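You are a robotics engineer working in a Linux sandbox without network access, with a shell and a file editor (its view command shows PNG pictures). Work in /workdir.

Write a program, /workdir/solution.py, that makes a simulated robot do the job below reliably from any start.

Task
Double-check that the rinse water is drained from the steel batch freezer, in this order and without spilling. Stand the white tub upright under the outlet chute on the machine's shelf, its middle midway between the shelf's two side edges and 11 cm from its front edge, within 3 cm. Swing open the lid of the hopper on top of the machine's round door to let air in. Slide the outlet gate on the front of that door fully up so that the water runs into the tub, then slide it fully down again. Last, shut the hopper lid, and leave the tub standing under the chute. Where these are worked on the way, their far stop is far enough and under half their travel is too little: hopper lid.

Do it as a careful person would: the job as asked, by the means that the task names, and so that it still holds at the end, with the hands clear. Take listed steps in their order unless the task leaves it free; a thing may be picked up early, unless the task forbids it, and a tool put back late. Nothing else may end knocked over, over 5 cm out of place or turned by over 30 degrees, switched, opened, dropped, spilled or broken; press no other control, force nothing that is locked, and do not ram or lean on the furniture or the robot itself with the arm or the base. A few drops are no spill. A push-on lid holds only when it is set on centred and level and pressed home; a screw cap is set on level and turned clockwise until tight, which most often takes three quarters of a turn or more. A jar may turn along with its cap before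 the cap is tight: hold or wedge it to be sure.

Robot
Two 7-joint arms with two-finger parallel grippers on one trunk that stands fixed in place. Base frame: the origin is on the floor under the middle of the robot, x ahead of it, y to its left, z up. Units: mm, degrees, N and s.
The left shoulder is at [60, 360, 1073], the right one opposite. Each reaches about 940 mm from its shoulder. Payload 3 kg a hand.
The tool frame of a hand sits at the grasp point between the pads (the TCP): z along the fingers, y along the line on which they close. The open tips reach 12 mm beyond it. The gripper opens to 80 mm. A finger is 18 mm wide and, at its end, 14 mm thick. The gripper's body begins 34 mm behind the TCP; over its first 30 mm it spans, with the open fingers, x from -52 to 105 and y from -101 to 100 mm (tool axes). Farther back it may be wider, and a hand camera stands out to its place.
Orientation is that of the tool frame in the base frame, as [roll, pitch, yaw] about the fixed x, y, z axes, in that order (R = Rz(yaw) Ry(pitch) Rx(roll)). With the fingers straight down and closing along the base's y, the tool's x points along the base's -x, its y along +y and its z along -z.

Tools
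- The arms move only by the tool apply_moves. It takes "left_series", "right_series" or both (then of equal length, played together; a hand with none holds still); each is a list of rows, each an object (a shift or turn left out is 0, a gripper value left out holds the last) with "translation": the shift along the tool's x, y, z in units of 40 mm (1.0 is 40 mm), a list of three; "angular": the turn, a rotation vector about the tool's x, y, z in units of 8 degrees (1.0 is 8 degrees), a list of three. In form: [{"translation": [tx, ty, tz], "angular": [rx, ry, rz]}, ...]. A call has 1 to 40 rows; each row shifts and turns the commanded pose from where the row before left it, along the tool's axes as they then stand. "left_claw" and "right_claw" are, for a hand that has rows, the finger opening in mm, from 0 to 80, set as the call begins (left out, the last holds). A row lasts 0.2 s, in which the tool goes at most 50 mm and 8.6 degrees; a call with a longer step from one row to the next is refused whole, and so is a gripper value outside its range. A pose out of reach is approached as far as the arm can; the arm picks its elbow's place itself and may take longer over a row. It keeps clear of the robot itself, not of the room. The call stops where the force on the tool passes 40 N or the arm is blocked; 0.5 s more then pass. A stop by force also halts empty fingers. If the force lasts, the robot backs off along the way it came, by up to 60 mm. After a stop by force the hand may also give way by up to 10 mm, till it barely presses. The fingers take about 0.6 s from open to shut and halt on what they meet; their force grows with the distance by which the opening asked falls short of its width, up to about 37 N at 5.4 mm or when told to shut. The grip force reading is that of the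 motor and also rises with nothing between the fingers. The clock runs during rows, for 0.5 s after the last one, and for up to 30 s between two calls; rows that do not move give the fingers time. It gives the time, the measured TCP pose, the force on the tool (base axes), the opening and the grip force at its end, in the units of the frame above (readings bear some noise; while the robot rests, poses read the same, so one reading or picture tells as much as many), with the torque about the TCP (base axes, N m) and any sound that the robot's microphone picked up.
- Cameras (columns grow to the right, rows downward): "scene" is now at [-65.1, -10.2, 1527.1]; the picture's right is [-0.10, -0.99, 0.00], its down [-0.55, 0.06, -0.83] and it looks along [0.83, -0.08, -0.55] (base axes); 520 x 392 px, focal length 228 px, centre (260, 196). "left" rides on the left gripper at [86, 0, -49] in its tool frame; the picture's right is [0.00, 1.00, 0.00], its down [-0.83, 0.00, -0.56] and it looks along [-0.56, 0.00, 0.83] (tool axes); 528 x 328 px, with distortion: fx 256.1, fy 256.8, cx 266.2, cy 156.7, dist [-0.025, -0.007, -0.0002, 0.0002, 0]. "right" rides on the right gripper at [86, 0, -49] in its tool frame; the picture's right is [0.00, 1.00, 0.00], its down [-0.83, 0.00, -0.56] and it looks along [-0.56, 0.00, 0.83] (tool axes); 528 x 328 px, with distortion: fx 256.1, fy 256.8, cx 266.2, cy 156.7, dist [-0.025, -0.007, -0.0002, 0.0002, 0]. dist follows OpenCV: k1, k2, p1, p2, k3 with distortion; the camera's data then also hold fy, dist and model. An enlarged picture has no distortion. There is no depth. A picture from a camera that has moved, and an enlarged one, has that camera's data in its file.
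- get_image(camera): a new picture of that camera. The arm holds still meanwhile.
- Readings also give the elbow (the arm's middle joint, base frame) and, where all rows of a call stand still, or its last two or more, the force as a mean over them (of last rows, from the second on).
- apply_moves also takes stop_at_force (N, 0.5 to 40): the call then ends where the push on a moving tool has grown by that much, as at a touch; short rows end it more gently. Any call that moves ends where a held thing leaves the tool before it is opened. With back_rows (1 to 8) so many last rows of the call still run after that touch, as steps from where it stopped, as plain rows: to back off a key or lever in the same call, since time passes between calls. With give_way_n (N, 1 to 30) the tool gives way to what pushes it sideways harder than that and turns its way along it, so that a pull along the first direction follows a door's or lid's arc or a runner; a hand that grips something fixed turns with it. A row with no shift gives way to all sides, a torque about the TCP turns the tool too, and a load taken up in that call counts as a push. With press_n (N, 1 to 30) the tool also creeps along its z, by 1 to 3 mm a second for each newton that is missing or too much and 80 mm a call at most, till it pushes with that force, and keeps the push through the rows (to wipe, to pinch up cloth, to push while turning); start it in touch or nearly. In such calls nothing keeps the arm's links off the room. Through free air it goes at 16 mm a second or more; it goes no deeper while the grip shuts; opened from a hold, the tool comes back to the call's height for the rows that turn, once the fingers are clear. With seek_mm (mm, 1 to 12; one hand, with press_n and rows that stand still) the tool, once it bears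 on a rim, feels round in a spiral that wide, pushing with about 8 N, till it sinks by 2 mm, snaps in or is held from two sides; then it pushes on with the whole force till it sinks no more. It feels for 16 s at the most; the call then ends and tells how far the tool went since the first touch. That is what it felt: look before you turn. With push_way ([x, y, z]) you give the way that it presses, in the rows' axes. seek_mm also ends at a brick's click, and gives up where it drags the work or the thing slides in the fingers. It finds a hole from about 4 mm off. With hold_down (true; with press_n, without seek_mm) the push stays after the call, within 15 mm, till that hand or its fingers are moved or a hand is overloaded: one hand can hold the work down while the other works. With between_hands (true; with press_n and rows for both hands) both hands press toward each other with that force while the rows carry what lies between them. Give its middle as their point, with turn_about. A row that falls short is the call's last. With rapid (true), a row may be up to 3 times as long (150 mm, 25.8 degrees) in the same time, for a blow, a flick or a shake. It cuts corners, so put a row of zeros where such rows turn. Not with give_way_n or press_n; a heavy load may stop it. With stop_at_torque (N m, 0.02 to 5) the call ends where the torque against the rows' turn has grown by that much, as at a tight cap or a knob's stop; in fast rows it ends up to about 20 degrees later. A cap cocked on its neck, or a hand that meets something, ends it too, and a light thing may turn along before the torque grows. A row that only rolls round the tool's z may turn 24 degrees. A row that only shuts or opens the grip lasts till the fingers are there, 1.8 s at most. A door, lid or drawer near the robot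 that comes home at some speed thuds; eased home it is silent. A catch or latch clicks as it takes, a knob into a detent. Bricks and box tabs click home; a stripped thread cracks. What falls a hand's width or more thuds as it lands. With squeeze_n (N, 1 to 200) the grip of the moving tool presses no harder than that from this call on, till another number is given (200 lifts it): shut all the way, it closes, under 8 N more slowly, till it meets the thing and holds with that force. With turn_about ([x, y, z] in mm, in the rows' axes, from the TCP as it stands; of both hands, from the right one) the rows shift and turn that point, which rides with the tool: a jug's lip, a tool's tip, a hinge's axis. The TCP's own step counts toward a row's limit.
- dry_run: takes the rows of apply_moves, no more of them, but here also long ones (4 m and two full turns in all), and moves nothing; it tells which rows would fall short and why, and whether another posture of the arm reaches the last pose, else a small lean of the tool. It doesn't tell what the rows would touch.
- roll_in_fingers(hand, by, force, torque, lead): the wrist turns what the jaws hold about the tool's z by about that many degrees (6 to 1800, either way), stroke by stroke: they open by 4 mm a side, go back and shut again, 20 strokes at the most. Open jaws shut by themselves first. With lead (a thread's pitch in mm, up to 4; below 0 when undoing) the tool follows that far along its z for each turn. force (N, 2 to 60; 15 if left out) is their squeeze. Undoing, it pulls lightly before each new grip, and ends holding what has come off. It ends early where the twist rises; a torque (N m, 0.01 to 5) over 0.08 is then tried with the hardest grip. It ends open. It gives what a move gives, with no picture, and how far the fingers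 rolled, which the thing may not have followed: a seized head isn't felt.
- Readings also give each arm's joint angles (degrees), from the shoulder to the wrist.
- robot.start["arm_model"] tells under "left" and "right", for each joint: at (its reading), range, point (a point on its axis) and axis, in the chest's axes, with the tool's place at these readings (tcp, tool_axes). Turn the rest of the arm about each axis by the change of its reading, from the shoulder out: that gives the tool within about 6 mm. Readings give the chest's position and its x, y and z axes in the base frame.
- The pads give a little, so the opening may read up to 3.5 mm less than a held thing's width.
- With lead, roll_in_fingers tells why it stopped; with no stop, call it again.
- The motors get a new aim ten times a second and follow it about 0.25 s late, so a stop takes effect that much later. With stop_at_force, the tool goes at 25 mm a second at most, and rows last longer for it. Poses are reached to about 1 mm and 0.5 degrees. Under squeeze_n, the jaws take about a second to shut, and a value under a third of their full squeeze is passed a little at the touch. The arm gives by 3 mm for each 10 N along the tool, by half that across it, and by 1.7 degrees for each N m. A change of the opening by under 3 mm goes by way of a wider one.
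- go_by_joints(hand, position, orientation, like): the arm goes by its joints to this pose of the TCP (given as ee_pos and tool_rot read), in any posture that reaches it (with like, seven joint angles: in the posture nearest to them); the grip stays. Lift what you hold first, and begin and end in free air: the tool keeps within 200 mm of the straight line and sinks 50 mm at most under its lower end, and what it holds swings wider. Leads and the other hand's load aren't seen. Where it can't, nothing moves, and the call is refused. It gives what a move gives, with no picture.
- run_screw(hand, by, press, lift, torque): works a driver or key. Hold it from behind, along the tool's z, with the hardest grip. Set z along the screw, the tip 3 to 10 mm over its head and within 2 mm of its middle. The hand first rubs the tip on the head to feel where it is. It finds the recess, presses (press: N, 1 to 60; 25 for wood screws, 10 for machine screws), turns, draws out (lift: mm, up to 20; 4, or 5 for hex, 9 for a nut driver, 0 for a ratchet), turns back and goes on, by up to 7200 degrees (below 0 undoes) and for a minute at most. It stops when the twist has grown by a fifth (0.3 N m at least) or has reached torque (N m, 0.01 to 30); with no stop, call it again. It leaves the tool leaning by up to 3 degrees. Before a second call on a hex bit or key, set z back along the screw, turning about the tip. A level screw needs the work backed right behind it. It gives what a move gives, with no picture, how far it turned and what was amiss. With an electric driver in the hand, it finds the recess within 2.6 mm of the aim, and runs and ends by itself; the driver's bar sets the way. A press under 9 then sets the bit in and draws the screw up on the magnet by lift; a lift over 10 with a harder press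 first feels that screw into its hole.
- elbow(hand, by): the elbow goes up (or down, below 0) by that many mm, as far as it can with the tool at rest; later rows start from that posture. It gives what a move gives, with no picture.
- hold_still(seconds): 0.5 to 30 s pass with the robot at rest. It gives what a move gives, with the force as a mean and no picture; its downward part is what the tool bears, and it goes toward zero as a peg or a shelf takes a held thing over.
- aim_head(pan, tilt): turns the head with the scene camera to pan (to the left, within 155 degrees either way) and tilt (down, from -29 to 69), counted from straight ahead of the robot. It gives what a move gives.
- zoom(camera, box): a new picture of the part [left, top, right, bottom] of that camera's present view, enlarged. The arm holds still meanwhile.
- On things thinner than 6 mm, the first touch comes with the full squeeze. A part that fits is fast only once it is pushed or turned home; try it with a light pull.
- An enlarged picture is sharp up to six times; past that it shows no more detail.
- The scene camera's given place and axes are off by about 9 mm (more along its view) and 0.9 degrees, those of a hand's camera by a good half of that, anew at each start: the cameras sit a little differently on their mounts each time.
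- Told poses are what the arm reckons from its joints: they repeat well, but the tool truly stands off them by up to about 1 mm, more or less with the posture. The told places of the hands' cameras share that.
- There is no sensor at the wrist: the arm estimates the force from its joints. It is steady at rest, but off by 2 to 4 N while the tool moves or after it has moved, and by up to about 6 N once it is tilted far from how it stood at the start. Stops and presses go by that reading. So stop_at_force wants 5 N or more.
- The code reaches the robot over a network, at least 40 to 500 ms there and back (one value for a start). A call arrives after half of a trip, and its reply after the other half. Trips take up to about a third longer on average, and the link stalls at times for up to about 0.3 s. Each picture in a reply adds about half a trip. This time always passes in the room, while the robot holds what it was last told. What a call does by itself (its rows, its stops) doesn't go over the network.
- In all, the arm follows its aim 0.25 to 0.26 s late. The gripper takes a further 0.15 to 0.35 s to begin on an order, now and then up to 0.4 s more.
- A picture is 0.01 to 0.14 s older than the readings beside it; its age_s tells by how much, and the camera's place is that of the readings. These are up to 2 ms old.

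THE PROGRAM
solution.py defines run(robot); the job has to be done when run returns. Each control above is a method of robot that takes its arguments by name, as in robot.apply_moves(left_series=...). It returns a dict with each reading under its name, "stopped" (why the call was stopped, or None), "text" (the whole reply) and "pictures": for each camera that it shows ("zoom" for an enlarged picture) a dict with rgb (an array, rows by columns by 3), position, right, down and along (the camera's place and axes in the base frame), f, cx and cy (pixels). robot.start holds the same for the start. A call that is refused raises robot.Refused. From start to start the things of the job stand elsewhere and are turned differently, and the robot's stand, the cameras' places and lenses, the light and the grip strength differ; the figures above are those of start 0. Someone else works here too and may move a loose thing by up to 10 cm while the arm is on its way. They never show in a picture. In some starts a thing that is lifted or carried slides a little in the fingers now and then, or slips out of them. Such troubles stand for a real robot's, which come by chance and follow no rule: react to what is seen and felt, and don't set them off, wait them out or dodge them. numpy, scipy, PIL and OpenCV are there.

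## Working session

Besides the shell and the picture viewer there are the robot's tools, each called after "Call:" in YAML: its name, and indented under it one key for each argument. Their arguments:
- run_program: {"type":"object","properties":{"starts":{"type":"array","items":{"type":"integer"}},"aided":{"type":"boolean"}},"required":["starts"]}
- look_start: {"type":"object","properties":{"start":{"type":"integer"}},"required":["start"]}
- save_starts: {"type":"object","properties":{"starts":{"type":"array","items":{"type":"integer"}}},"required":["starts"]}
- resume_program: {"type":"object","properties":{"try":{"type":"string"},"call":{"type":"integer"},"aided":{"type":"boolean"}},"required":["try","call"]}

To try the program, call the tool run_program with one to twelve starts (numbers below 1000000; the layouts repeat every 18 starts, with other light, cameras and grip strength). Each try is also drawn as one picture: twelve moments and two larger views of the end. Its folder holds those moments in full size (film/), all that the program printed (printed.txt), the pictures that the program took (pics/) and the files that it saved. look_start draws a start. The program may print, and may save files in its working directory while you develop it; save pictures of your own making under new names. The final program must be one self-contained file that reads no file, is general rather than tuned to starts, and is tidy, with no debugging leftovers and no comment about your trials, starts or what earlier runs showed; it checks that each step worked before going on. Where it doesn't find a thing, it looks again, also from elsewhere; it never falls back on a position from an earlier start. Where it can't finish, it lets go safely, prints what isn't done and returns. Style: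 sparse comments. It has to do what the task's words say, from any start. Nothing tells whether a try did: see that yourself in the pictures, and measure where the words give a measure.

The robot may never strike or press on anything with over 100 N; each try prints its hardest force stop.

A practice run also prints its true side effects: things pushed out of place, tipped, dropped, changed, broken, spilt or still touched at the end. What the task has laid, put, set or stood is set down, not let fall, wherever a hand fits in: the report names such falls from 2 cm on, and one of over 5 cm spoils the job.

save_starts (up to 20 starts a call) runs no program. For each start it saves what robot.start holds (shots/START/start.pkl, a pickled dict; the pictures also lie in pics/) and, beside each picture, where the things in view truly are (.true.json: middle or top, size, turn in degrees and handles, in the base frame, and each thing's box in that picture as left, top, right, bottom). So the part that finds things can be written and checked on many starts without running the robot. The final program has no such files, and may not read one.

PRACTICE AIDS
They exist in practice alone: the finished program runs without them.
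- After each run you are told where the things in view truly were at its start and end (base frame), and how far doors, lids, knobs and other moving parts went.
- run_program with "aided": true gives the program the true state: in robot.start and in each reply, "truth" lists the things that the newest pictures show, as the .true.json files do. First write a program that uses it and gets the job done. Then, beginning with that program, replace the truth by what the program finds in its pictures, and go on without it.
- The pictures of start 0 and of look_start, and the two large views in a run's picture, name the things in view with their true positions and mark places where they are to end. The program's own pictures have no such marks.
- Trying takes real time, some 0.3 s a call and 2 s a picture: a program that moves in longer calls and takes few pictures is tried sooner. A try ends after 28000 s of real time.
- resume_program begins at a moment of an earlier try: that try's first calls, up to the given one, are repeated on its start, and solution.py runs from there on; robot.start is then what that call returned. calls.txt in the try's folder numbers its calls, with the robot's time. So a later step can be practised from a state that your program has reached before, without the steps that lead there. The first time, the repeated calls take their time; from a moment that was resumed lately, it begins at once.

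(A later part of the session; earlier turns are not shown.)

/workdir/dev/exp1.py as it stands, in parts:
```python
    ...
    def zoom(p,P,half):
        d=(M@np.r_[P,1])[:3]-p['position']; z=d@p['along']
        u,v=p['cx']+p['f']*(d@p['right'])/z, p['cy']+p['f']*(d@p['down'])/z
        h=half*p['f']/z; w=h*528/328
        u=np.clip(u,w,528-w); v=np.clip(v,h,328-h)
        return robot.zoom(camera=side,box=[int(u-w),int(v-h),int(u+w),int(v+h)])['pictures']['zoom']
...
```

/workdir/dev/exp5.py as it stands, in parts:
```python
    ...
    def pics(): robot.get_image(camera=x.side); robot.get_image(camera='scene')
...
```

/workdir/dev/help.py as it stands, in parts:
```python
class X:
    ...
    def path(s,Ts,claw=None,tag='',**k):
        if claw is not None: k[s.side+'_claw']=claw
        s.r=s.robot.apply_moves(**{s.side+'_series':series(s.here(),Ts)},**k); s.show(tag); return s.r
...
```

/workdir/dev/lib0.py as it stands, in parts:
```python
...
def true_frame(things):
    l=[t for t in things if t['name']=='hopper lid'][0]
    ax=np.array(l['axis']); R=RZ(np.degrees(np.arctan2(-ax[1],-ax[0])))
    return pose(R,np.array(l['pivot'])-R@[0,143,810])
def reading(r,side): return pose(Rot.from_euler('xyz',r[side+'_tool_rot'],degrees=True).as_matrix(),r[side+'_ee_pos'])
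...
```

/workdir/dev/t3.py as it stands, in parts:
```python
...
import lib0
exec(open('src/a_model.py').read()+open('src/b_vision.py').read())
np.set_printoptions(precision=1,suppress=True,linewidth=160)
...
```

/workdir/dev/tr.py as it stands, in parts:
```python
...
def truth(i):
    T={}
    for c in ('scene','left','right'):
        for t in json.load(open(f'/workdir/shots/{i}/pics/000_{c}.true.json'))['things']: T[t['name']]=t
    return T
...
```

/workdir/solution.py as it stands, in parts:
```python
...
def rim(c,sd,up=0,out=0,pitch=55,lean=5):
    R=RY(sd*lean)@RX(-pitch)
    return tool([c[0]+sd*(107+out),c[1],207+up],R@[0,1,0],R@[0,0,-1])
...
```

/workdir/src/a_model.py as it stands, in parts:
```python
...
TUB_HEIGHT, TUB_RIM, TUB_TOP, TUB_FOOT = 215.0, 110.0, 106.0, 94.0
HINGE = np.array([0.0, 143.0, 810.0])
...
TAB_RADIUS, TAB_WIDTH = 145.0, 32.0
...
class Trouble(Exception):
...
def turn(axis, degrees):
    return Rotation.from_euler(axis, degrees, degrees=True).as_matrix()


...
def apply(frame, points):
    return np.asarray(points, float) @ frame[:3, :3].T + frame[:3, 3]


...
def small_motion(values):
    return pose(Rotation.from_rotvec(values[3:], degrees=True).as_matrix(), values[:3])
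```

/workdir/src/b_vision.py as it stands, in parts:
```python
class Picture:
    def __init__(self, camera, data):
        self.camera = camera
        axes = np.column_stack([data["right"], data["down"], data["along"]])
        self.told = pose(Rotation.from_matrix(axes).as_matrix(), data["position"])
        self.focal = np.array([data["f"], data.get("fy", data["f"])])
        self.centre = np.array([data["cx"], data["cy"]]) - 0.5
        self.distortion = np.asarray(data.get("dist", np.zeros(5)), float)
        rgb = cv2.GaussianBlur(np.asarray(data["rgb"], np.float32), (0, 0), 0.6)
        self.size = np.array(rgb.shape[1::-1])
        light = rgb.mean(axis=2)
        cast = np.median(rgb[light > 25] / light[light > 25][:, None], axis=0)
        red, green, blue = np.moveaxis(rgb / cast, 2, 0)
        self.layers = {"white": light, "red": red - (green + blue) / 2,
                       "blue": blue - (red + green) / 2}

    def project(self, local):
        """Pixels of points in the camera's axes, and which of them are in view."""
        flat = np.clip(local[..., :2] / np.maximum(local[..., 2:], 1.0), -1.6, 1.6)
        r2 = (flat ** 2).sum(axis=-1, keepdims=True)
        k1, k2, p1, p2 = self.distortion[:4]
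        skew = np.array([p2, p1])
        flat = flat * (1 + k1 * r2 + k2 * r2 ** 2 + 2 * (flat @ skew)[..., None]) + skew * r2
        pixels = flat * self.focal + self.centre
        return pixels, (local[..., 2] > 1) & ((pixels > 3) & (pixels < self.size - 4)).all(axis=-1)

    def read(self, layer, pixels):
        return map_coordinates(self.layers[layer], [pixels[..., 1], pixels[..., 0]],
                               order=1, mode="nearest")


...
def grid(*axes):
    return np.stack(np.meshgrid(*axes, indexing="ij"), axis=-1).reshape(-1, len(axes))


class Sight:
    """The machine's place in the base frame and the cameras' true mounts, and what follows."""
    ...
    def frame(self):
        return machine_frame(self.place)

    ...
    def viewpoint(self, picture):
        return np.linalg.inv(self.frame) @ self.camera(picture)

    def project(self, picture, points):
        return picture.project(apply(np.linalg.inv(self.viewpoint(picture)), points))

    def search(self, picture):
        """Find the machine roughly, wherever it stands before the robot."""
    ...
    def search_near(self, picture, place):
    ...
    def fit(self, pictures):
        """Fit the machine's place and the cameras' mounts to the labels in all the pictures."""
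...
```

View /workdir/dev/a.png

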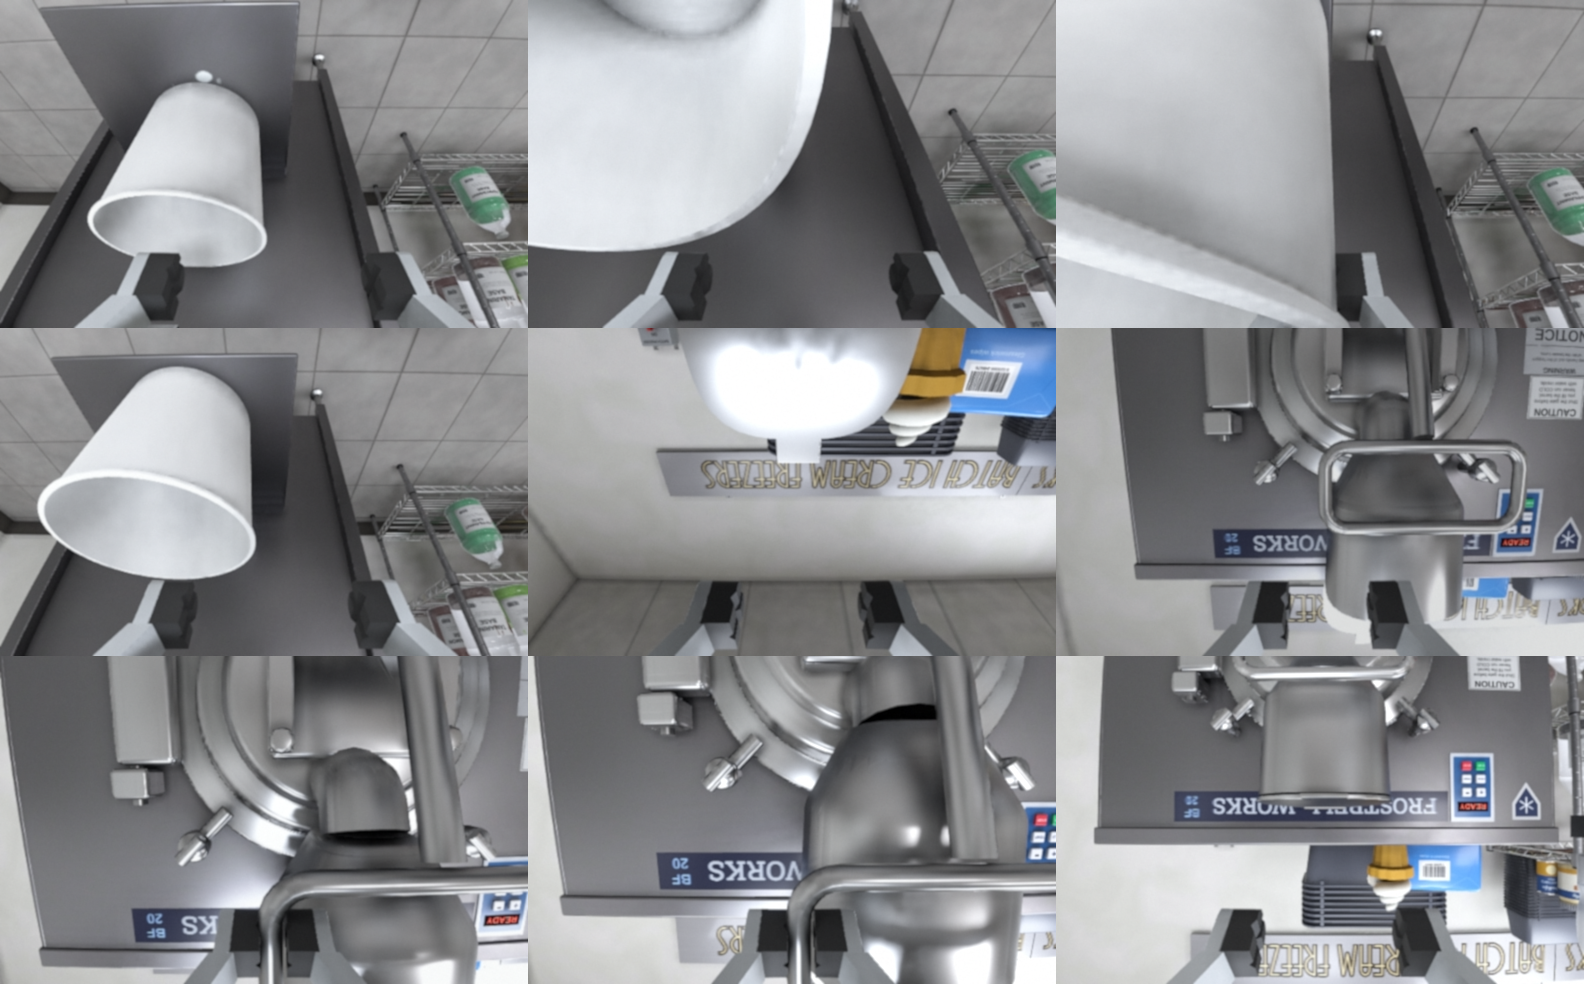

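View /workdir/dev/b.png

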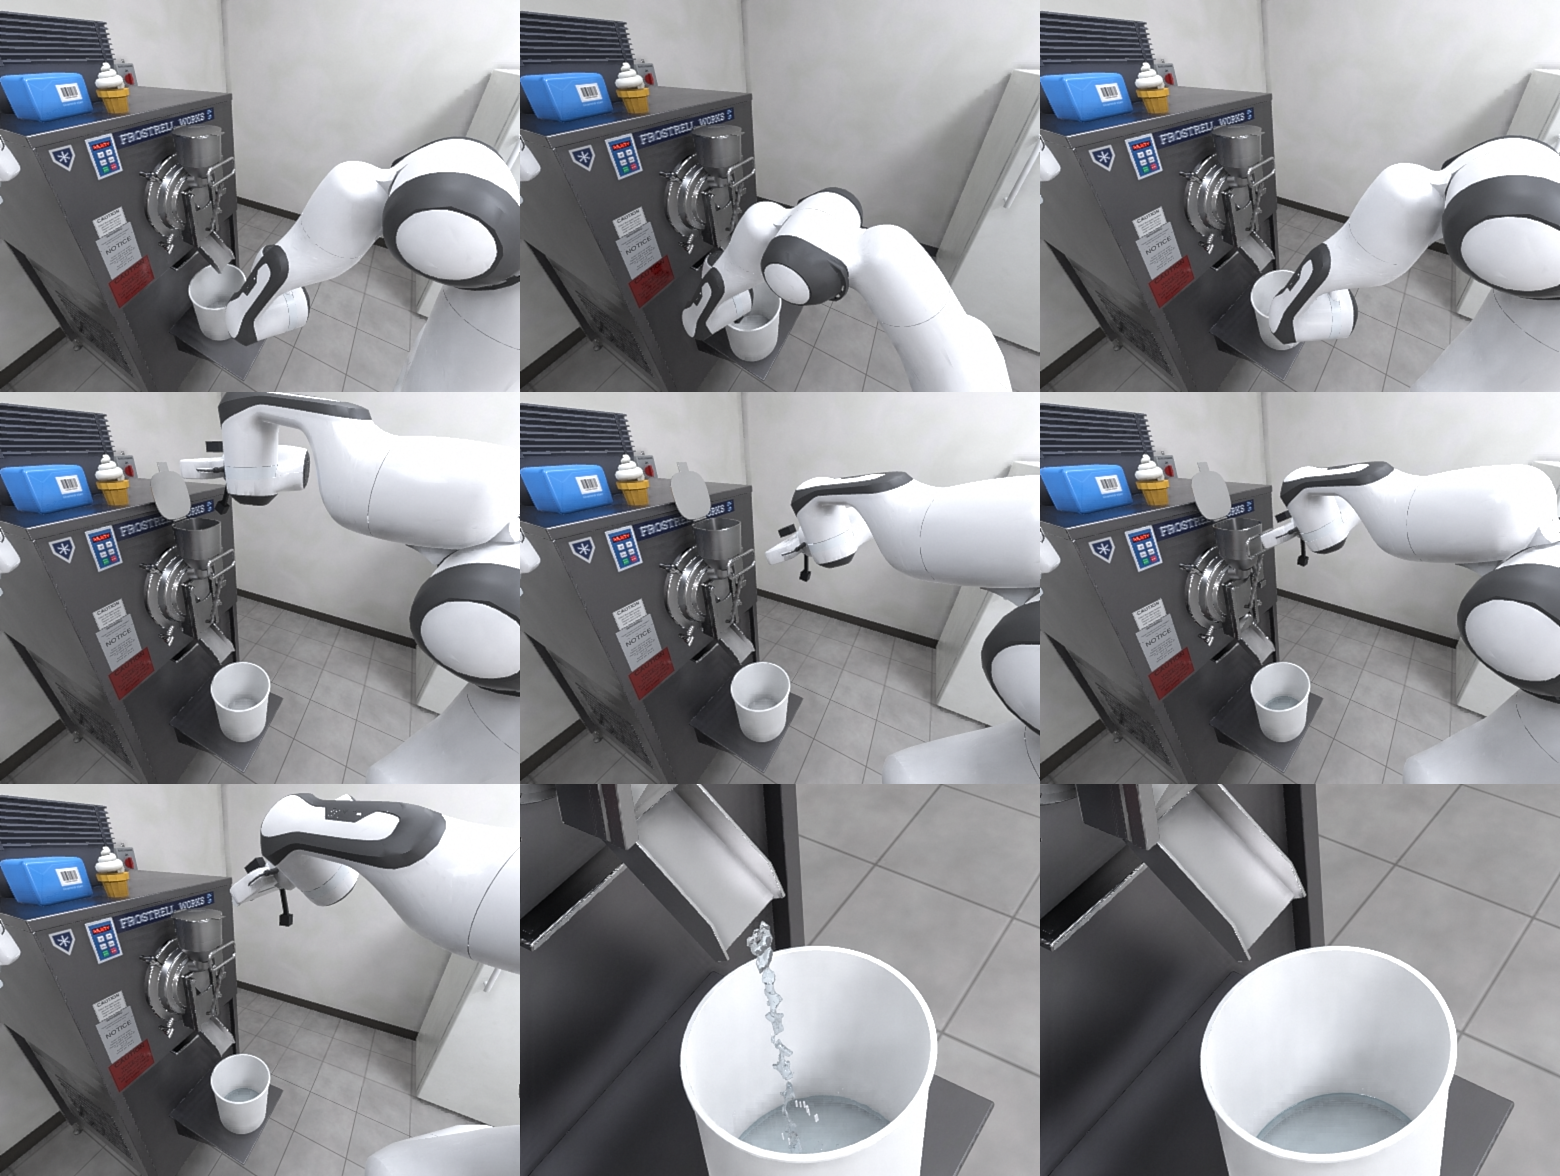

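```bash
cd /workdir && grep -h -i -m3 "short" runs/*/printed.txt | cut -c1-400 | head -8; cat dev/t2.py; python3 - <<'E'
import pickle,numpy as np,sys
sys.path.insert(0,'dev')
from lib0 import *; from tr import truth
np.set_printoptions(precision=0,suppress=True)
for i in (0,1,3,7,10,11,12,13,14):
    s=pickle.load(open(f'shots/{i}/start.pkl','rb')); M=true_frame(list(truth(i).values())); Mi=np.linalg.inv(M)
    print(i,[( (Mi@reading(s,h))[:3,3], (Mi@np.r_[np.add(s['arm_model'][h]['point'][0],s['chest position']),1])[:3]) for h in ('left','right')],s['head pan, tilt'])
E
```

```text
<class 'list'> ['short white ice cream tub', 'batch freezer shelf', 'hopper lid', 'outlet gate', 'upper left door latch', 'blue pack of wipes', 'model ice cream cone']
{'stopped': None, 'text': 'right hand would fall short: row 3 (row 3: joint 2 at its end (1 is at the shoulder); short by 258.0 mm and 0.0 degrees; no clear posture reaches the last pose from here)', 'right hand would fall short': 'row 3 (row 3: joint 2 at its end (1 is at the shoulder); short by 258.0 mm and 0.0 degrees; no clear posture reaches the last pose from here)', 'truth': [{'name': 'shor
<class 'list'> ['short white ice cream tub', 'hopper lid', 'outlet gate', 'upper right door latch', 'upper left door latch', 'barrel door', 'lower right door latch', 'blue pack of wipes']
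{'stopped': None, 'text': 'right hand would fall short: row 3 (row 3: joint 2 at its end (1 is at the shoulder); short by 259.0 mm and 0.0 degrees; no clear posture reaches the last pose from here)', 'right hand would fall short': 'row 3 (row 3: joint 2 at its end (1 is at the shoulder); short by 259.0 mm and 0.0 degrees; no clear posture reaches the last pose from here)', 'truth': [{'name': 'shor
<class 'list'> ['short white ice cream tub', 'hopper lid', 'outlet gate', 'upper right door latch']
{'stopped': None, 'text': 'right hand would fall short: row 3 (row 3: joint 2, 3 at its end (1 is at the shoulder); short by 258.0 mm and 0.0 degrees; no clear posture reaches the last pose from here)', 'right hand would fall short': 'row 3 (row 3: joint 2, 3 at its end (1 is at the shoulder); short by 258.0 mm and 0.0 degrees; no clear posture reaches the last pose from here)', 'truth': [{'name':
import sys; sys.path.insert(0,'dev')
from lib0 import *; from tr import truth
np.set_printoptions(precision=0,suppress=True,linewidth=160)
def lid(a,back=0,p0=35,p1=0,yaw=0,ahead=4):
    p=np.array([0,143,810])+RX(-a)@[0,-145,0]; R=RZ(-yaw)@RX(-(p0+(p1-p0)*min(1,a/100))); z=R@[0,1,0]
    return tool(p-z*(ahead+back),z,R@[0,0,-1])
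seen=set()
for i in range(18):
    s=pickle.load(open(f'shots/{i}/start.pkl','rb')); T=truth(i); M=true_frame(list(T.values())); Mi=np.linalg.inv(M)
    key=tuple(np.round(M[:2,3]/5))
    c=T.get('model ice cream cone'); 
    if key in seen: continue
    seen.add(key)
    for side in ('right','left'):
        K=Kin(s,side); sh=(Mi@np.r_[K.pt[0],1])[:3]; out=[]
        for yaw in (0,10,20):
          yaw*=-np.sign(sh[0])
          for p1 in (0,-10):
            q=K.at; best=0
            for B in rows_between(K.fk(q)[0],M@lid(0,80,yaw=yaw)): q,e=K.ik(B,q,n=14,centre=0.1)
            for a in list(range(0,84,6))+list(range(84,114,2)):
                q,e=K.ik(M@lid(a,p1=p1,yaw=yaw),q,n=25,centre=0.0)
                if e<0.5 and q[3]>34: best=a; qb=q
                elif a>60: break
            out.append(best)
        print(i,side,sh,out,qb,(Mi@np.r_[c['centre'],1])[:2] if c else '')
0 [(array([-432.,   80.,  776.]), array([-630., -118.,  543.])), (array([ 242., -264.,  776.]), array([-121., -627.,  543.]))] [-5.8, 33.5]
1 [(array([-402.,  159.,  776.]), array([-680., -118.,  543.])), (array([ 192., -264.,  776.]), array([-170., -627.,  543.]))] [15.4, 28.7]
3 [(array([-503.,  160.,  776.]), array([-780., -118.,  543.])), (array([  92., -264.,  776.]), array([-271., -627.,  543.]))] [-0.4, 29.5]
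7 [(array([-453.,  209.,  776.]), array([-730.,  -68.,  543.])), (array([ 142., -214.,  777.]), array([-221., -577.,  543.]))] [-16.4, 30.3]
10 [(array([-403.,  109.,  776.]), array([-680., -168.,  543.])), (array([ 191., -314.,  777.]), array([-171., -677.,  543.]))] [1.6, 30.2]
11 [(array([-428.,  -42.,  776.]), array([-428., -555.,  543.])), (array([292., -41., 776.]), array([ 292., -555.,  543.]))] [-12.3, 31.8]
12 [(array([-453.,  159.,  777.]), array([-731., -118.,  543.])), (array([ 141., -264.,  777.]), array([-221., -627.,  543.]))] [-5.9, 26.7]
13 [(array([-403.,  209.,  776.]), array([-680.,  -68.,  543.])), (array([ 192., -214.,  776.]), array([-171., -577.,  543.]))] [-10.8, 31.9]
14 [(array([-227., -264.,  777.]), array([ 135., -627.,  543.])), (array([446.,  80., 776.]), array([ 644., -118.,  543.]))] [-9.5, 30.1]
```

```bash
cd /workdir && python3 - <<'E'
s=open('src/b_vision.py').read()
s=s.replace('''        self.distortion = np.asarray(data.get("dist", np.zeros(5)), float)
''','''        self.distortion = np.asarray(data.get("dist", np.zeros(5)), float)
        self.fingers = np.inf if camera == "scene" else 0.35
''')
s=s.replace('''        return pixels, (local[..., 2] > 1) & ((pixels > 3) & (pixels < self.size - 4)).all(axis=-1)
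''','''        inside = ((pixels > 3) & (pixels < self.size - 4)).all(axis=-1)
        return pixels, inside & (local[..., 2] > 1) & (flat[..., 1] < self.fingers)
''')
open('src/b_vision.py','w').write(s)
E
cat > src/c_things.py <<'E'

    def tub_match(self, picture, centres, margin):
        """For each centre, how much brighter it is just inside a tub's outline than just outside."""
        eye = self.viewpoint(picture)[:3, 3]
        inner, inner_seen = self.project(picture, tub_outline(centres, eye, -margin))
        outer, outer_seen = self.project(picture, tub_outline(centres, eye, margin))
        inner, outer = picture.read("white", inner), picture.read("white", outer)
        return np.clip((inner - outer) / (0.3 * inner + 10), -0.5, 1), inner_seen & outer_seen

    def find_tub(self, picture, near=(0.0, 0.0), reach=190):
        """The middle of the tub as it stands on the shelf, or None."""
        centre = np.asarray(near, float)
        for step in (8, 3, 1):
            offsets = np.arange(-reach, reach + 1, step)
            centres = centre + grid(offsets, offsets)
            contrast, seen = self.tub_match(picture, centres, step + 0.5)
            centre = centres[(contrast * seen).sum(axis=1).argmax()]
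            reach = 2 * step
        contrast, seen = self.tub_match(picture, centre[None], 3)
        return centre if seen.sum() > 15 and (contrast[seen] > 0.4).mean() > 0.6 else None


def tub_outline(centres, eye, grow):
    """Points round the silhouettes of tubs, grown by so many mm: foot, both flanks, far rim."""
    taper = (TUB_TOP - TUB_FOOT) / TUB_HEIGHT
    away = eye[:2] - centres
    distance = np.linalg.norm(away, axis=1, keepdims=True) + 1e-6
    half = np.arccos(np.minimum((TUB_FOOT + taper * eye[2]) / distance, 1))
    t = np.linspace(0.04, 0.96, 20)
    angles = np.hstack([half * (2 * t - 1), half + 0 * t, -half + 0 * t,
                        half + 2 * (np.pi - half) * t]) + np.arctan2(away[:, 1:], away[:, :1])
    flank = 0.95 * TUB_HEIGHT * t
    heights = np.concatenate([0 * t - grow, flank, flank, 0 * t + TUB_HEIGHT - 1 + grow])
    radii = grow + np.concatenate([0 * t + TUB_FOOT, TUB_FOOT + taper * flank,
                                   TUB_FOOT + taper * flank, 0 * t + TUB_RIM])
    return np.stack([centres[:, :1] + radii * np.cos(angles),
                     centres[:, 1:] + radii * np.sin(angles), heights + 0 * angles], axis=-1)
E
cat > src/d_hand.py <<'E'


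def facing(position, pitch, lean=0.0, yaw=0.0):
    """A hand that points into the machine and down by `pitch`, with its camera beneath."""
    level = np.column_stack([(0, 0, -1), (-1, 0, 0), (0, 1, 0)])
    return pose(turn("z", yaw) @ turn("y", lean) @ turn("x", -pitch) @ level, position)


def shifted(start, shift):
    return pose(start[:3, :3], start[:3, 3] + shift)


def behind(start, distance):
    return shifted(start, -distance * start[:3, 2])


def between(first, last, step):
    swing = Rotation.from_matrix(first[:3, :3].T @ last[:3, :3]).as_rotvec(degrees=True)
    shift = last[:3, 3] - first[:3, 3]
    count = int(max(np.linalg.norm(shift) / step, np.linalg.norm(swing) / min(7, step))) + 1
    return [pose(first[:3, :3] @ small_motion(np.r_[0, 0, 0, swing * share])[:3, :3],
                 first[:3, 3] + shift * share) for share in np.arange(1, count + 1) / count]


class Hand:
    """One arm, commanded and read in the machine's frame."""

    def __init__(self, robot, sight, side):
        self.robot, self.sight, self.side = robot, sight, side
        self.reply = robot.start
        self.home = self.in_base
        self.lens = np.linalg.inv(self.home) @ Picture(side, robot.start["pictures"][side]).told

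    def reading(self, name):
        return self.reply[f"{self.side}_{name}"]

    @property
    def in_base(self):
        return pose(turn("xyz", self.reading("tool_rot")), self.reading("ee_pos"))

    @property
    def pose(self):
        return np.linalg.inv(self.sight.frame) @ self.in_base

    @property
    def shoulder(self):
        start = self.robot.start
        point = np.add(start["chest position"], start["arm_model"][self.side]["point"][0])
        return apply(np.linalg.inv(self.sight.frame), point)

    def rows(self, poses):
        steps = [np.linalg.inv(a) @ b for a, b in zip([self.pose] + poses, poses)]
        return [{"translation": (step[:3, 3] / 40).tolist(),
                 "angular": (Rotation.from_matrix(step[:3, :3]).as_rotvec(degrees=True) / 8).tolist()}
                for step in steps]

    def reaches(self, poses):
        reply = self.robot.dry_run(**{f"{self.side}_series": self.rows(poses)})
        return f"{self.side} hand would fall short" not in reply

    def follow(self, poses, claw=None, **options):
        """Go through the poses; False if something stopped the hand."""
        if claw is not None:
            options[f"{self.side}_claw"] = claw
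        rows = self.rows(poses)
        for first in range(0, len(rows), 40):
            series = {f"{self.side}_series": rows[first:first + 40]}
            self.reply = self.robot.apply_moves(**series, **options)
            if self.reply["stopped"]:
                return False
        return True

    def move(self, target, step=40, **options):
        return self.follow(between(self.pose, target, step), **options)

    def shift(self, shift, step, **options):
        return self.move(shifted(self.pose, shift), step, **options)

    def travel(self, *targets, **options):
        for target in targets:
            if not self.move(target, **options):
                raise Trouble(f"the {self.side} arm met something: {self.reply['stopped']}")

    def set_claw(self, width, **options):
        self.follow([self.pose] * 5, claw=width, **options)
        return self.reading("width")

    def look(self):
        self.robot.hold_still(seconds=0.5)
        return Picture(self.side, self.robot.get_image(camera=self.side)["pictures"][self.side])

    def aimed(self, eye, target, roll):
        """The hand's pose that puts its camera at `eye`, looking at `target`."""
        along = np.subtract(target, eye) / np.linalg.norm(np.subtract(target, eye))
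        right = np.cross((0, 0, 1), along) / np.linalg.norm(along[:2])
        axes = np.column_stack([right, np.cross(along, right), along]) @ turn("z", roll)
        return pose(axes, eye) @ np.linalg.inv(self.lens)

    def doorway(self):
        """The hand's home pose, drawn forward until it is well clear of the machine's face."""
        home = np.linalg.inv(self.sight.frame) @ self.home
        return shifted(home, [0, min(0, -150 - home[1, 3]), 0])

    def park(self):
        self.travel(self.doorway(), np.linalg.inv(self.sight.frame) @ self.home)
E
cat > dev/exp9.py <<'E'


VIEWS = [((140, -230, 860), (-40, 183, 700), -45), ((-60, -200, 920), (-80, 183, 700), 0),
         ((-260, -180, 760), (-60, 183, 700), 45), ((-80, -230, 600), (-100, 183, 620), 0)]
import pickle
def true_place(things):
    l=[t for t in things if t['name']=='hopper lid'][0]
    ax=np.array(l['axis']); yaw=np.degrees(np.arctan2(-ax[1],-ax[0]))
    return np.r_[np.array(l['pivot'])-turn('z',yaw)@[0,143,810],yaw]
def lid_pose(angle,yaw=0):
    tab=HINGE+turn('x',-angle)@[0,-TAB_RADIUS,0]
    return behind(facing(tab,35*max(0,1-angle/100),yaw=yaw),4)
def run(robot):
    np.set_printoptions(precision=1,suppress=True,linewidth=160)
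    tp=true_place(robot.start['truth']); log=[]
    S=Sight(); pics=[Picture('scene',robot.start['pictures']['scene'])]
    S.search(pics[0]); S.fit(pics); print('scene',S.place-tp)
    hands=sorted([Hand(robot,S,s) for s in('left','right')],key=lambda h:abs(h.shoulder[0])); h=hands[0]
    def snap(tag,zoom=None):
        robot.hold_still(seconds=.5)
        if zoom is None: r=robot.get_image(camera=h.side); d=r['pictures'][h.side]; c=h.side
        else:
            u,v=S.project(pics[0],np.array(zoom,float))[0]; r=robot.zoom(camera='scene',box=[int(u-70),int(v-53),int(u+70),int(v+53)]); d=r['pictures']['zoom']; c='scene'
        log.append((tag,c,d,r.get('truth'))); return Picture(c,d)
    log.append(('start','scene',robot.start['pictures']['scene'],robot.start['truth']))
    h.travel(h.doorway(),claw=80)
    for k,v in enumerate(VIEWS):
        T=h.aimed(*v)
        if not h.reaches([T]): print('skip',k); continue
        h.travel(T); pics.append(snap('view'))
        if k==0: S.place=S.search_near(pics[-1],S.place)[1]
        ok=S.fit(pics); print(k,ok,S.place-tp,round(S.spread,1))
    print(S.mounts)
    snap('ztub',(0,0,150)); snap('zlid',(0,80,800))
    S.place=tp
    def truetub():
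        t=[t for t in log[-1][3] if 'white ice' in t['name']][0]; return apply(np.linalg.inv(S.frame),t['centre'])[:2]
    h.travel(facing([-60,-200,600],60),facing([-60,-170,335],70)); p=snap('over'); c=truetub(); print('over',c,S.find_tub(p),np.round(h.reading('joint angles')))
    sd=1 if c[0]>0 else -1
    h.travel(facing([sd*max(abs(c[0])+120,155),c[1]-40,270],70,5*sd)); p=snap('near'); c=truetub(); print('near',c,S.find_tub(p,c,110))
    sd=1 if c[0]>0 else -1
    h.move(facing([sd*max(abs(c[0])+117,138),c[1],241],55,5*sd),15,stop_at_force=8); p=snap('hover'); c=truetub(); print('hover',c,S.find_tub(p,c,110))
    h.shift([sd*15,-40,30],15); h.travel(facing([-60,-170,335],70),facing([-60,-200,600],60),facing([0,-150,880],30))
    snap('hub')
    for hh in hands:
        print(hh.side,[[int(hh.reaches([hh.doorway(),facing([0,-150,880],30,yaw=y*np.sign(hh.shoulder[0]))]+[lid_pose(a,y*np.sign(hh.shoulder[0])) for a in np.linspace(0,top,8)])) for top in(94,98,102)] for y in (0,10,20,30)])
    pickle.dump((tp,log),open('log.pkl','wb'))
E
cat src/a_model.py src/b_vision.py src/c_things.py src/d_hand.py dev/exp9.py > solution.py; python3 -c "import solution"
```

```text
(no output)
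```

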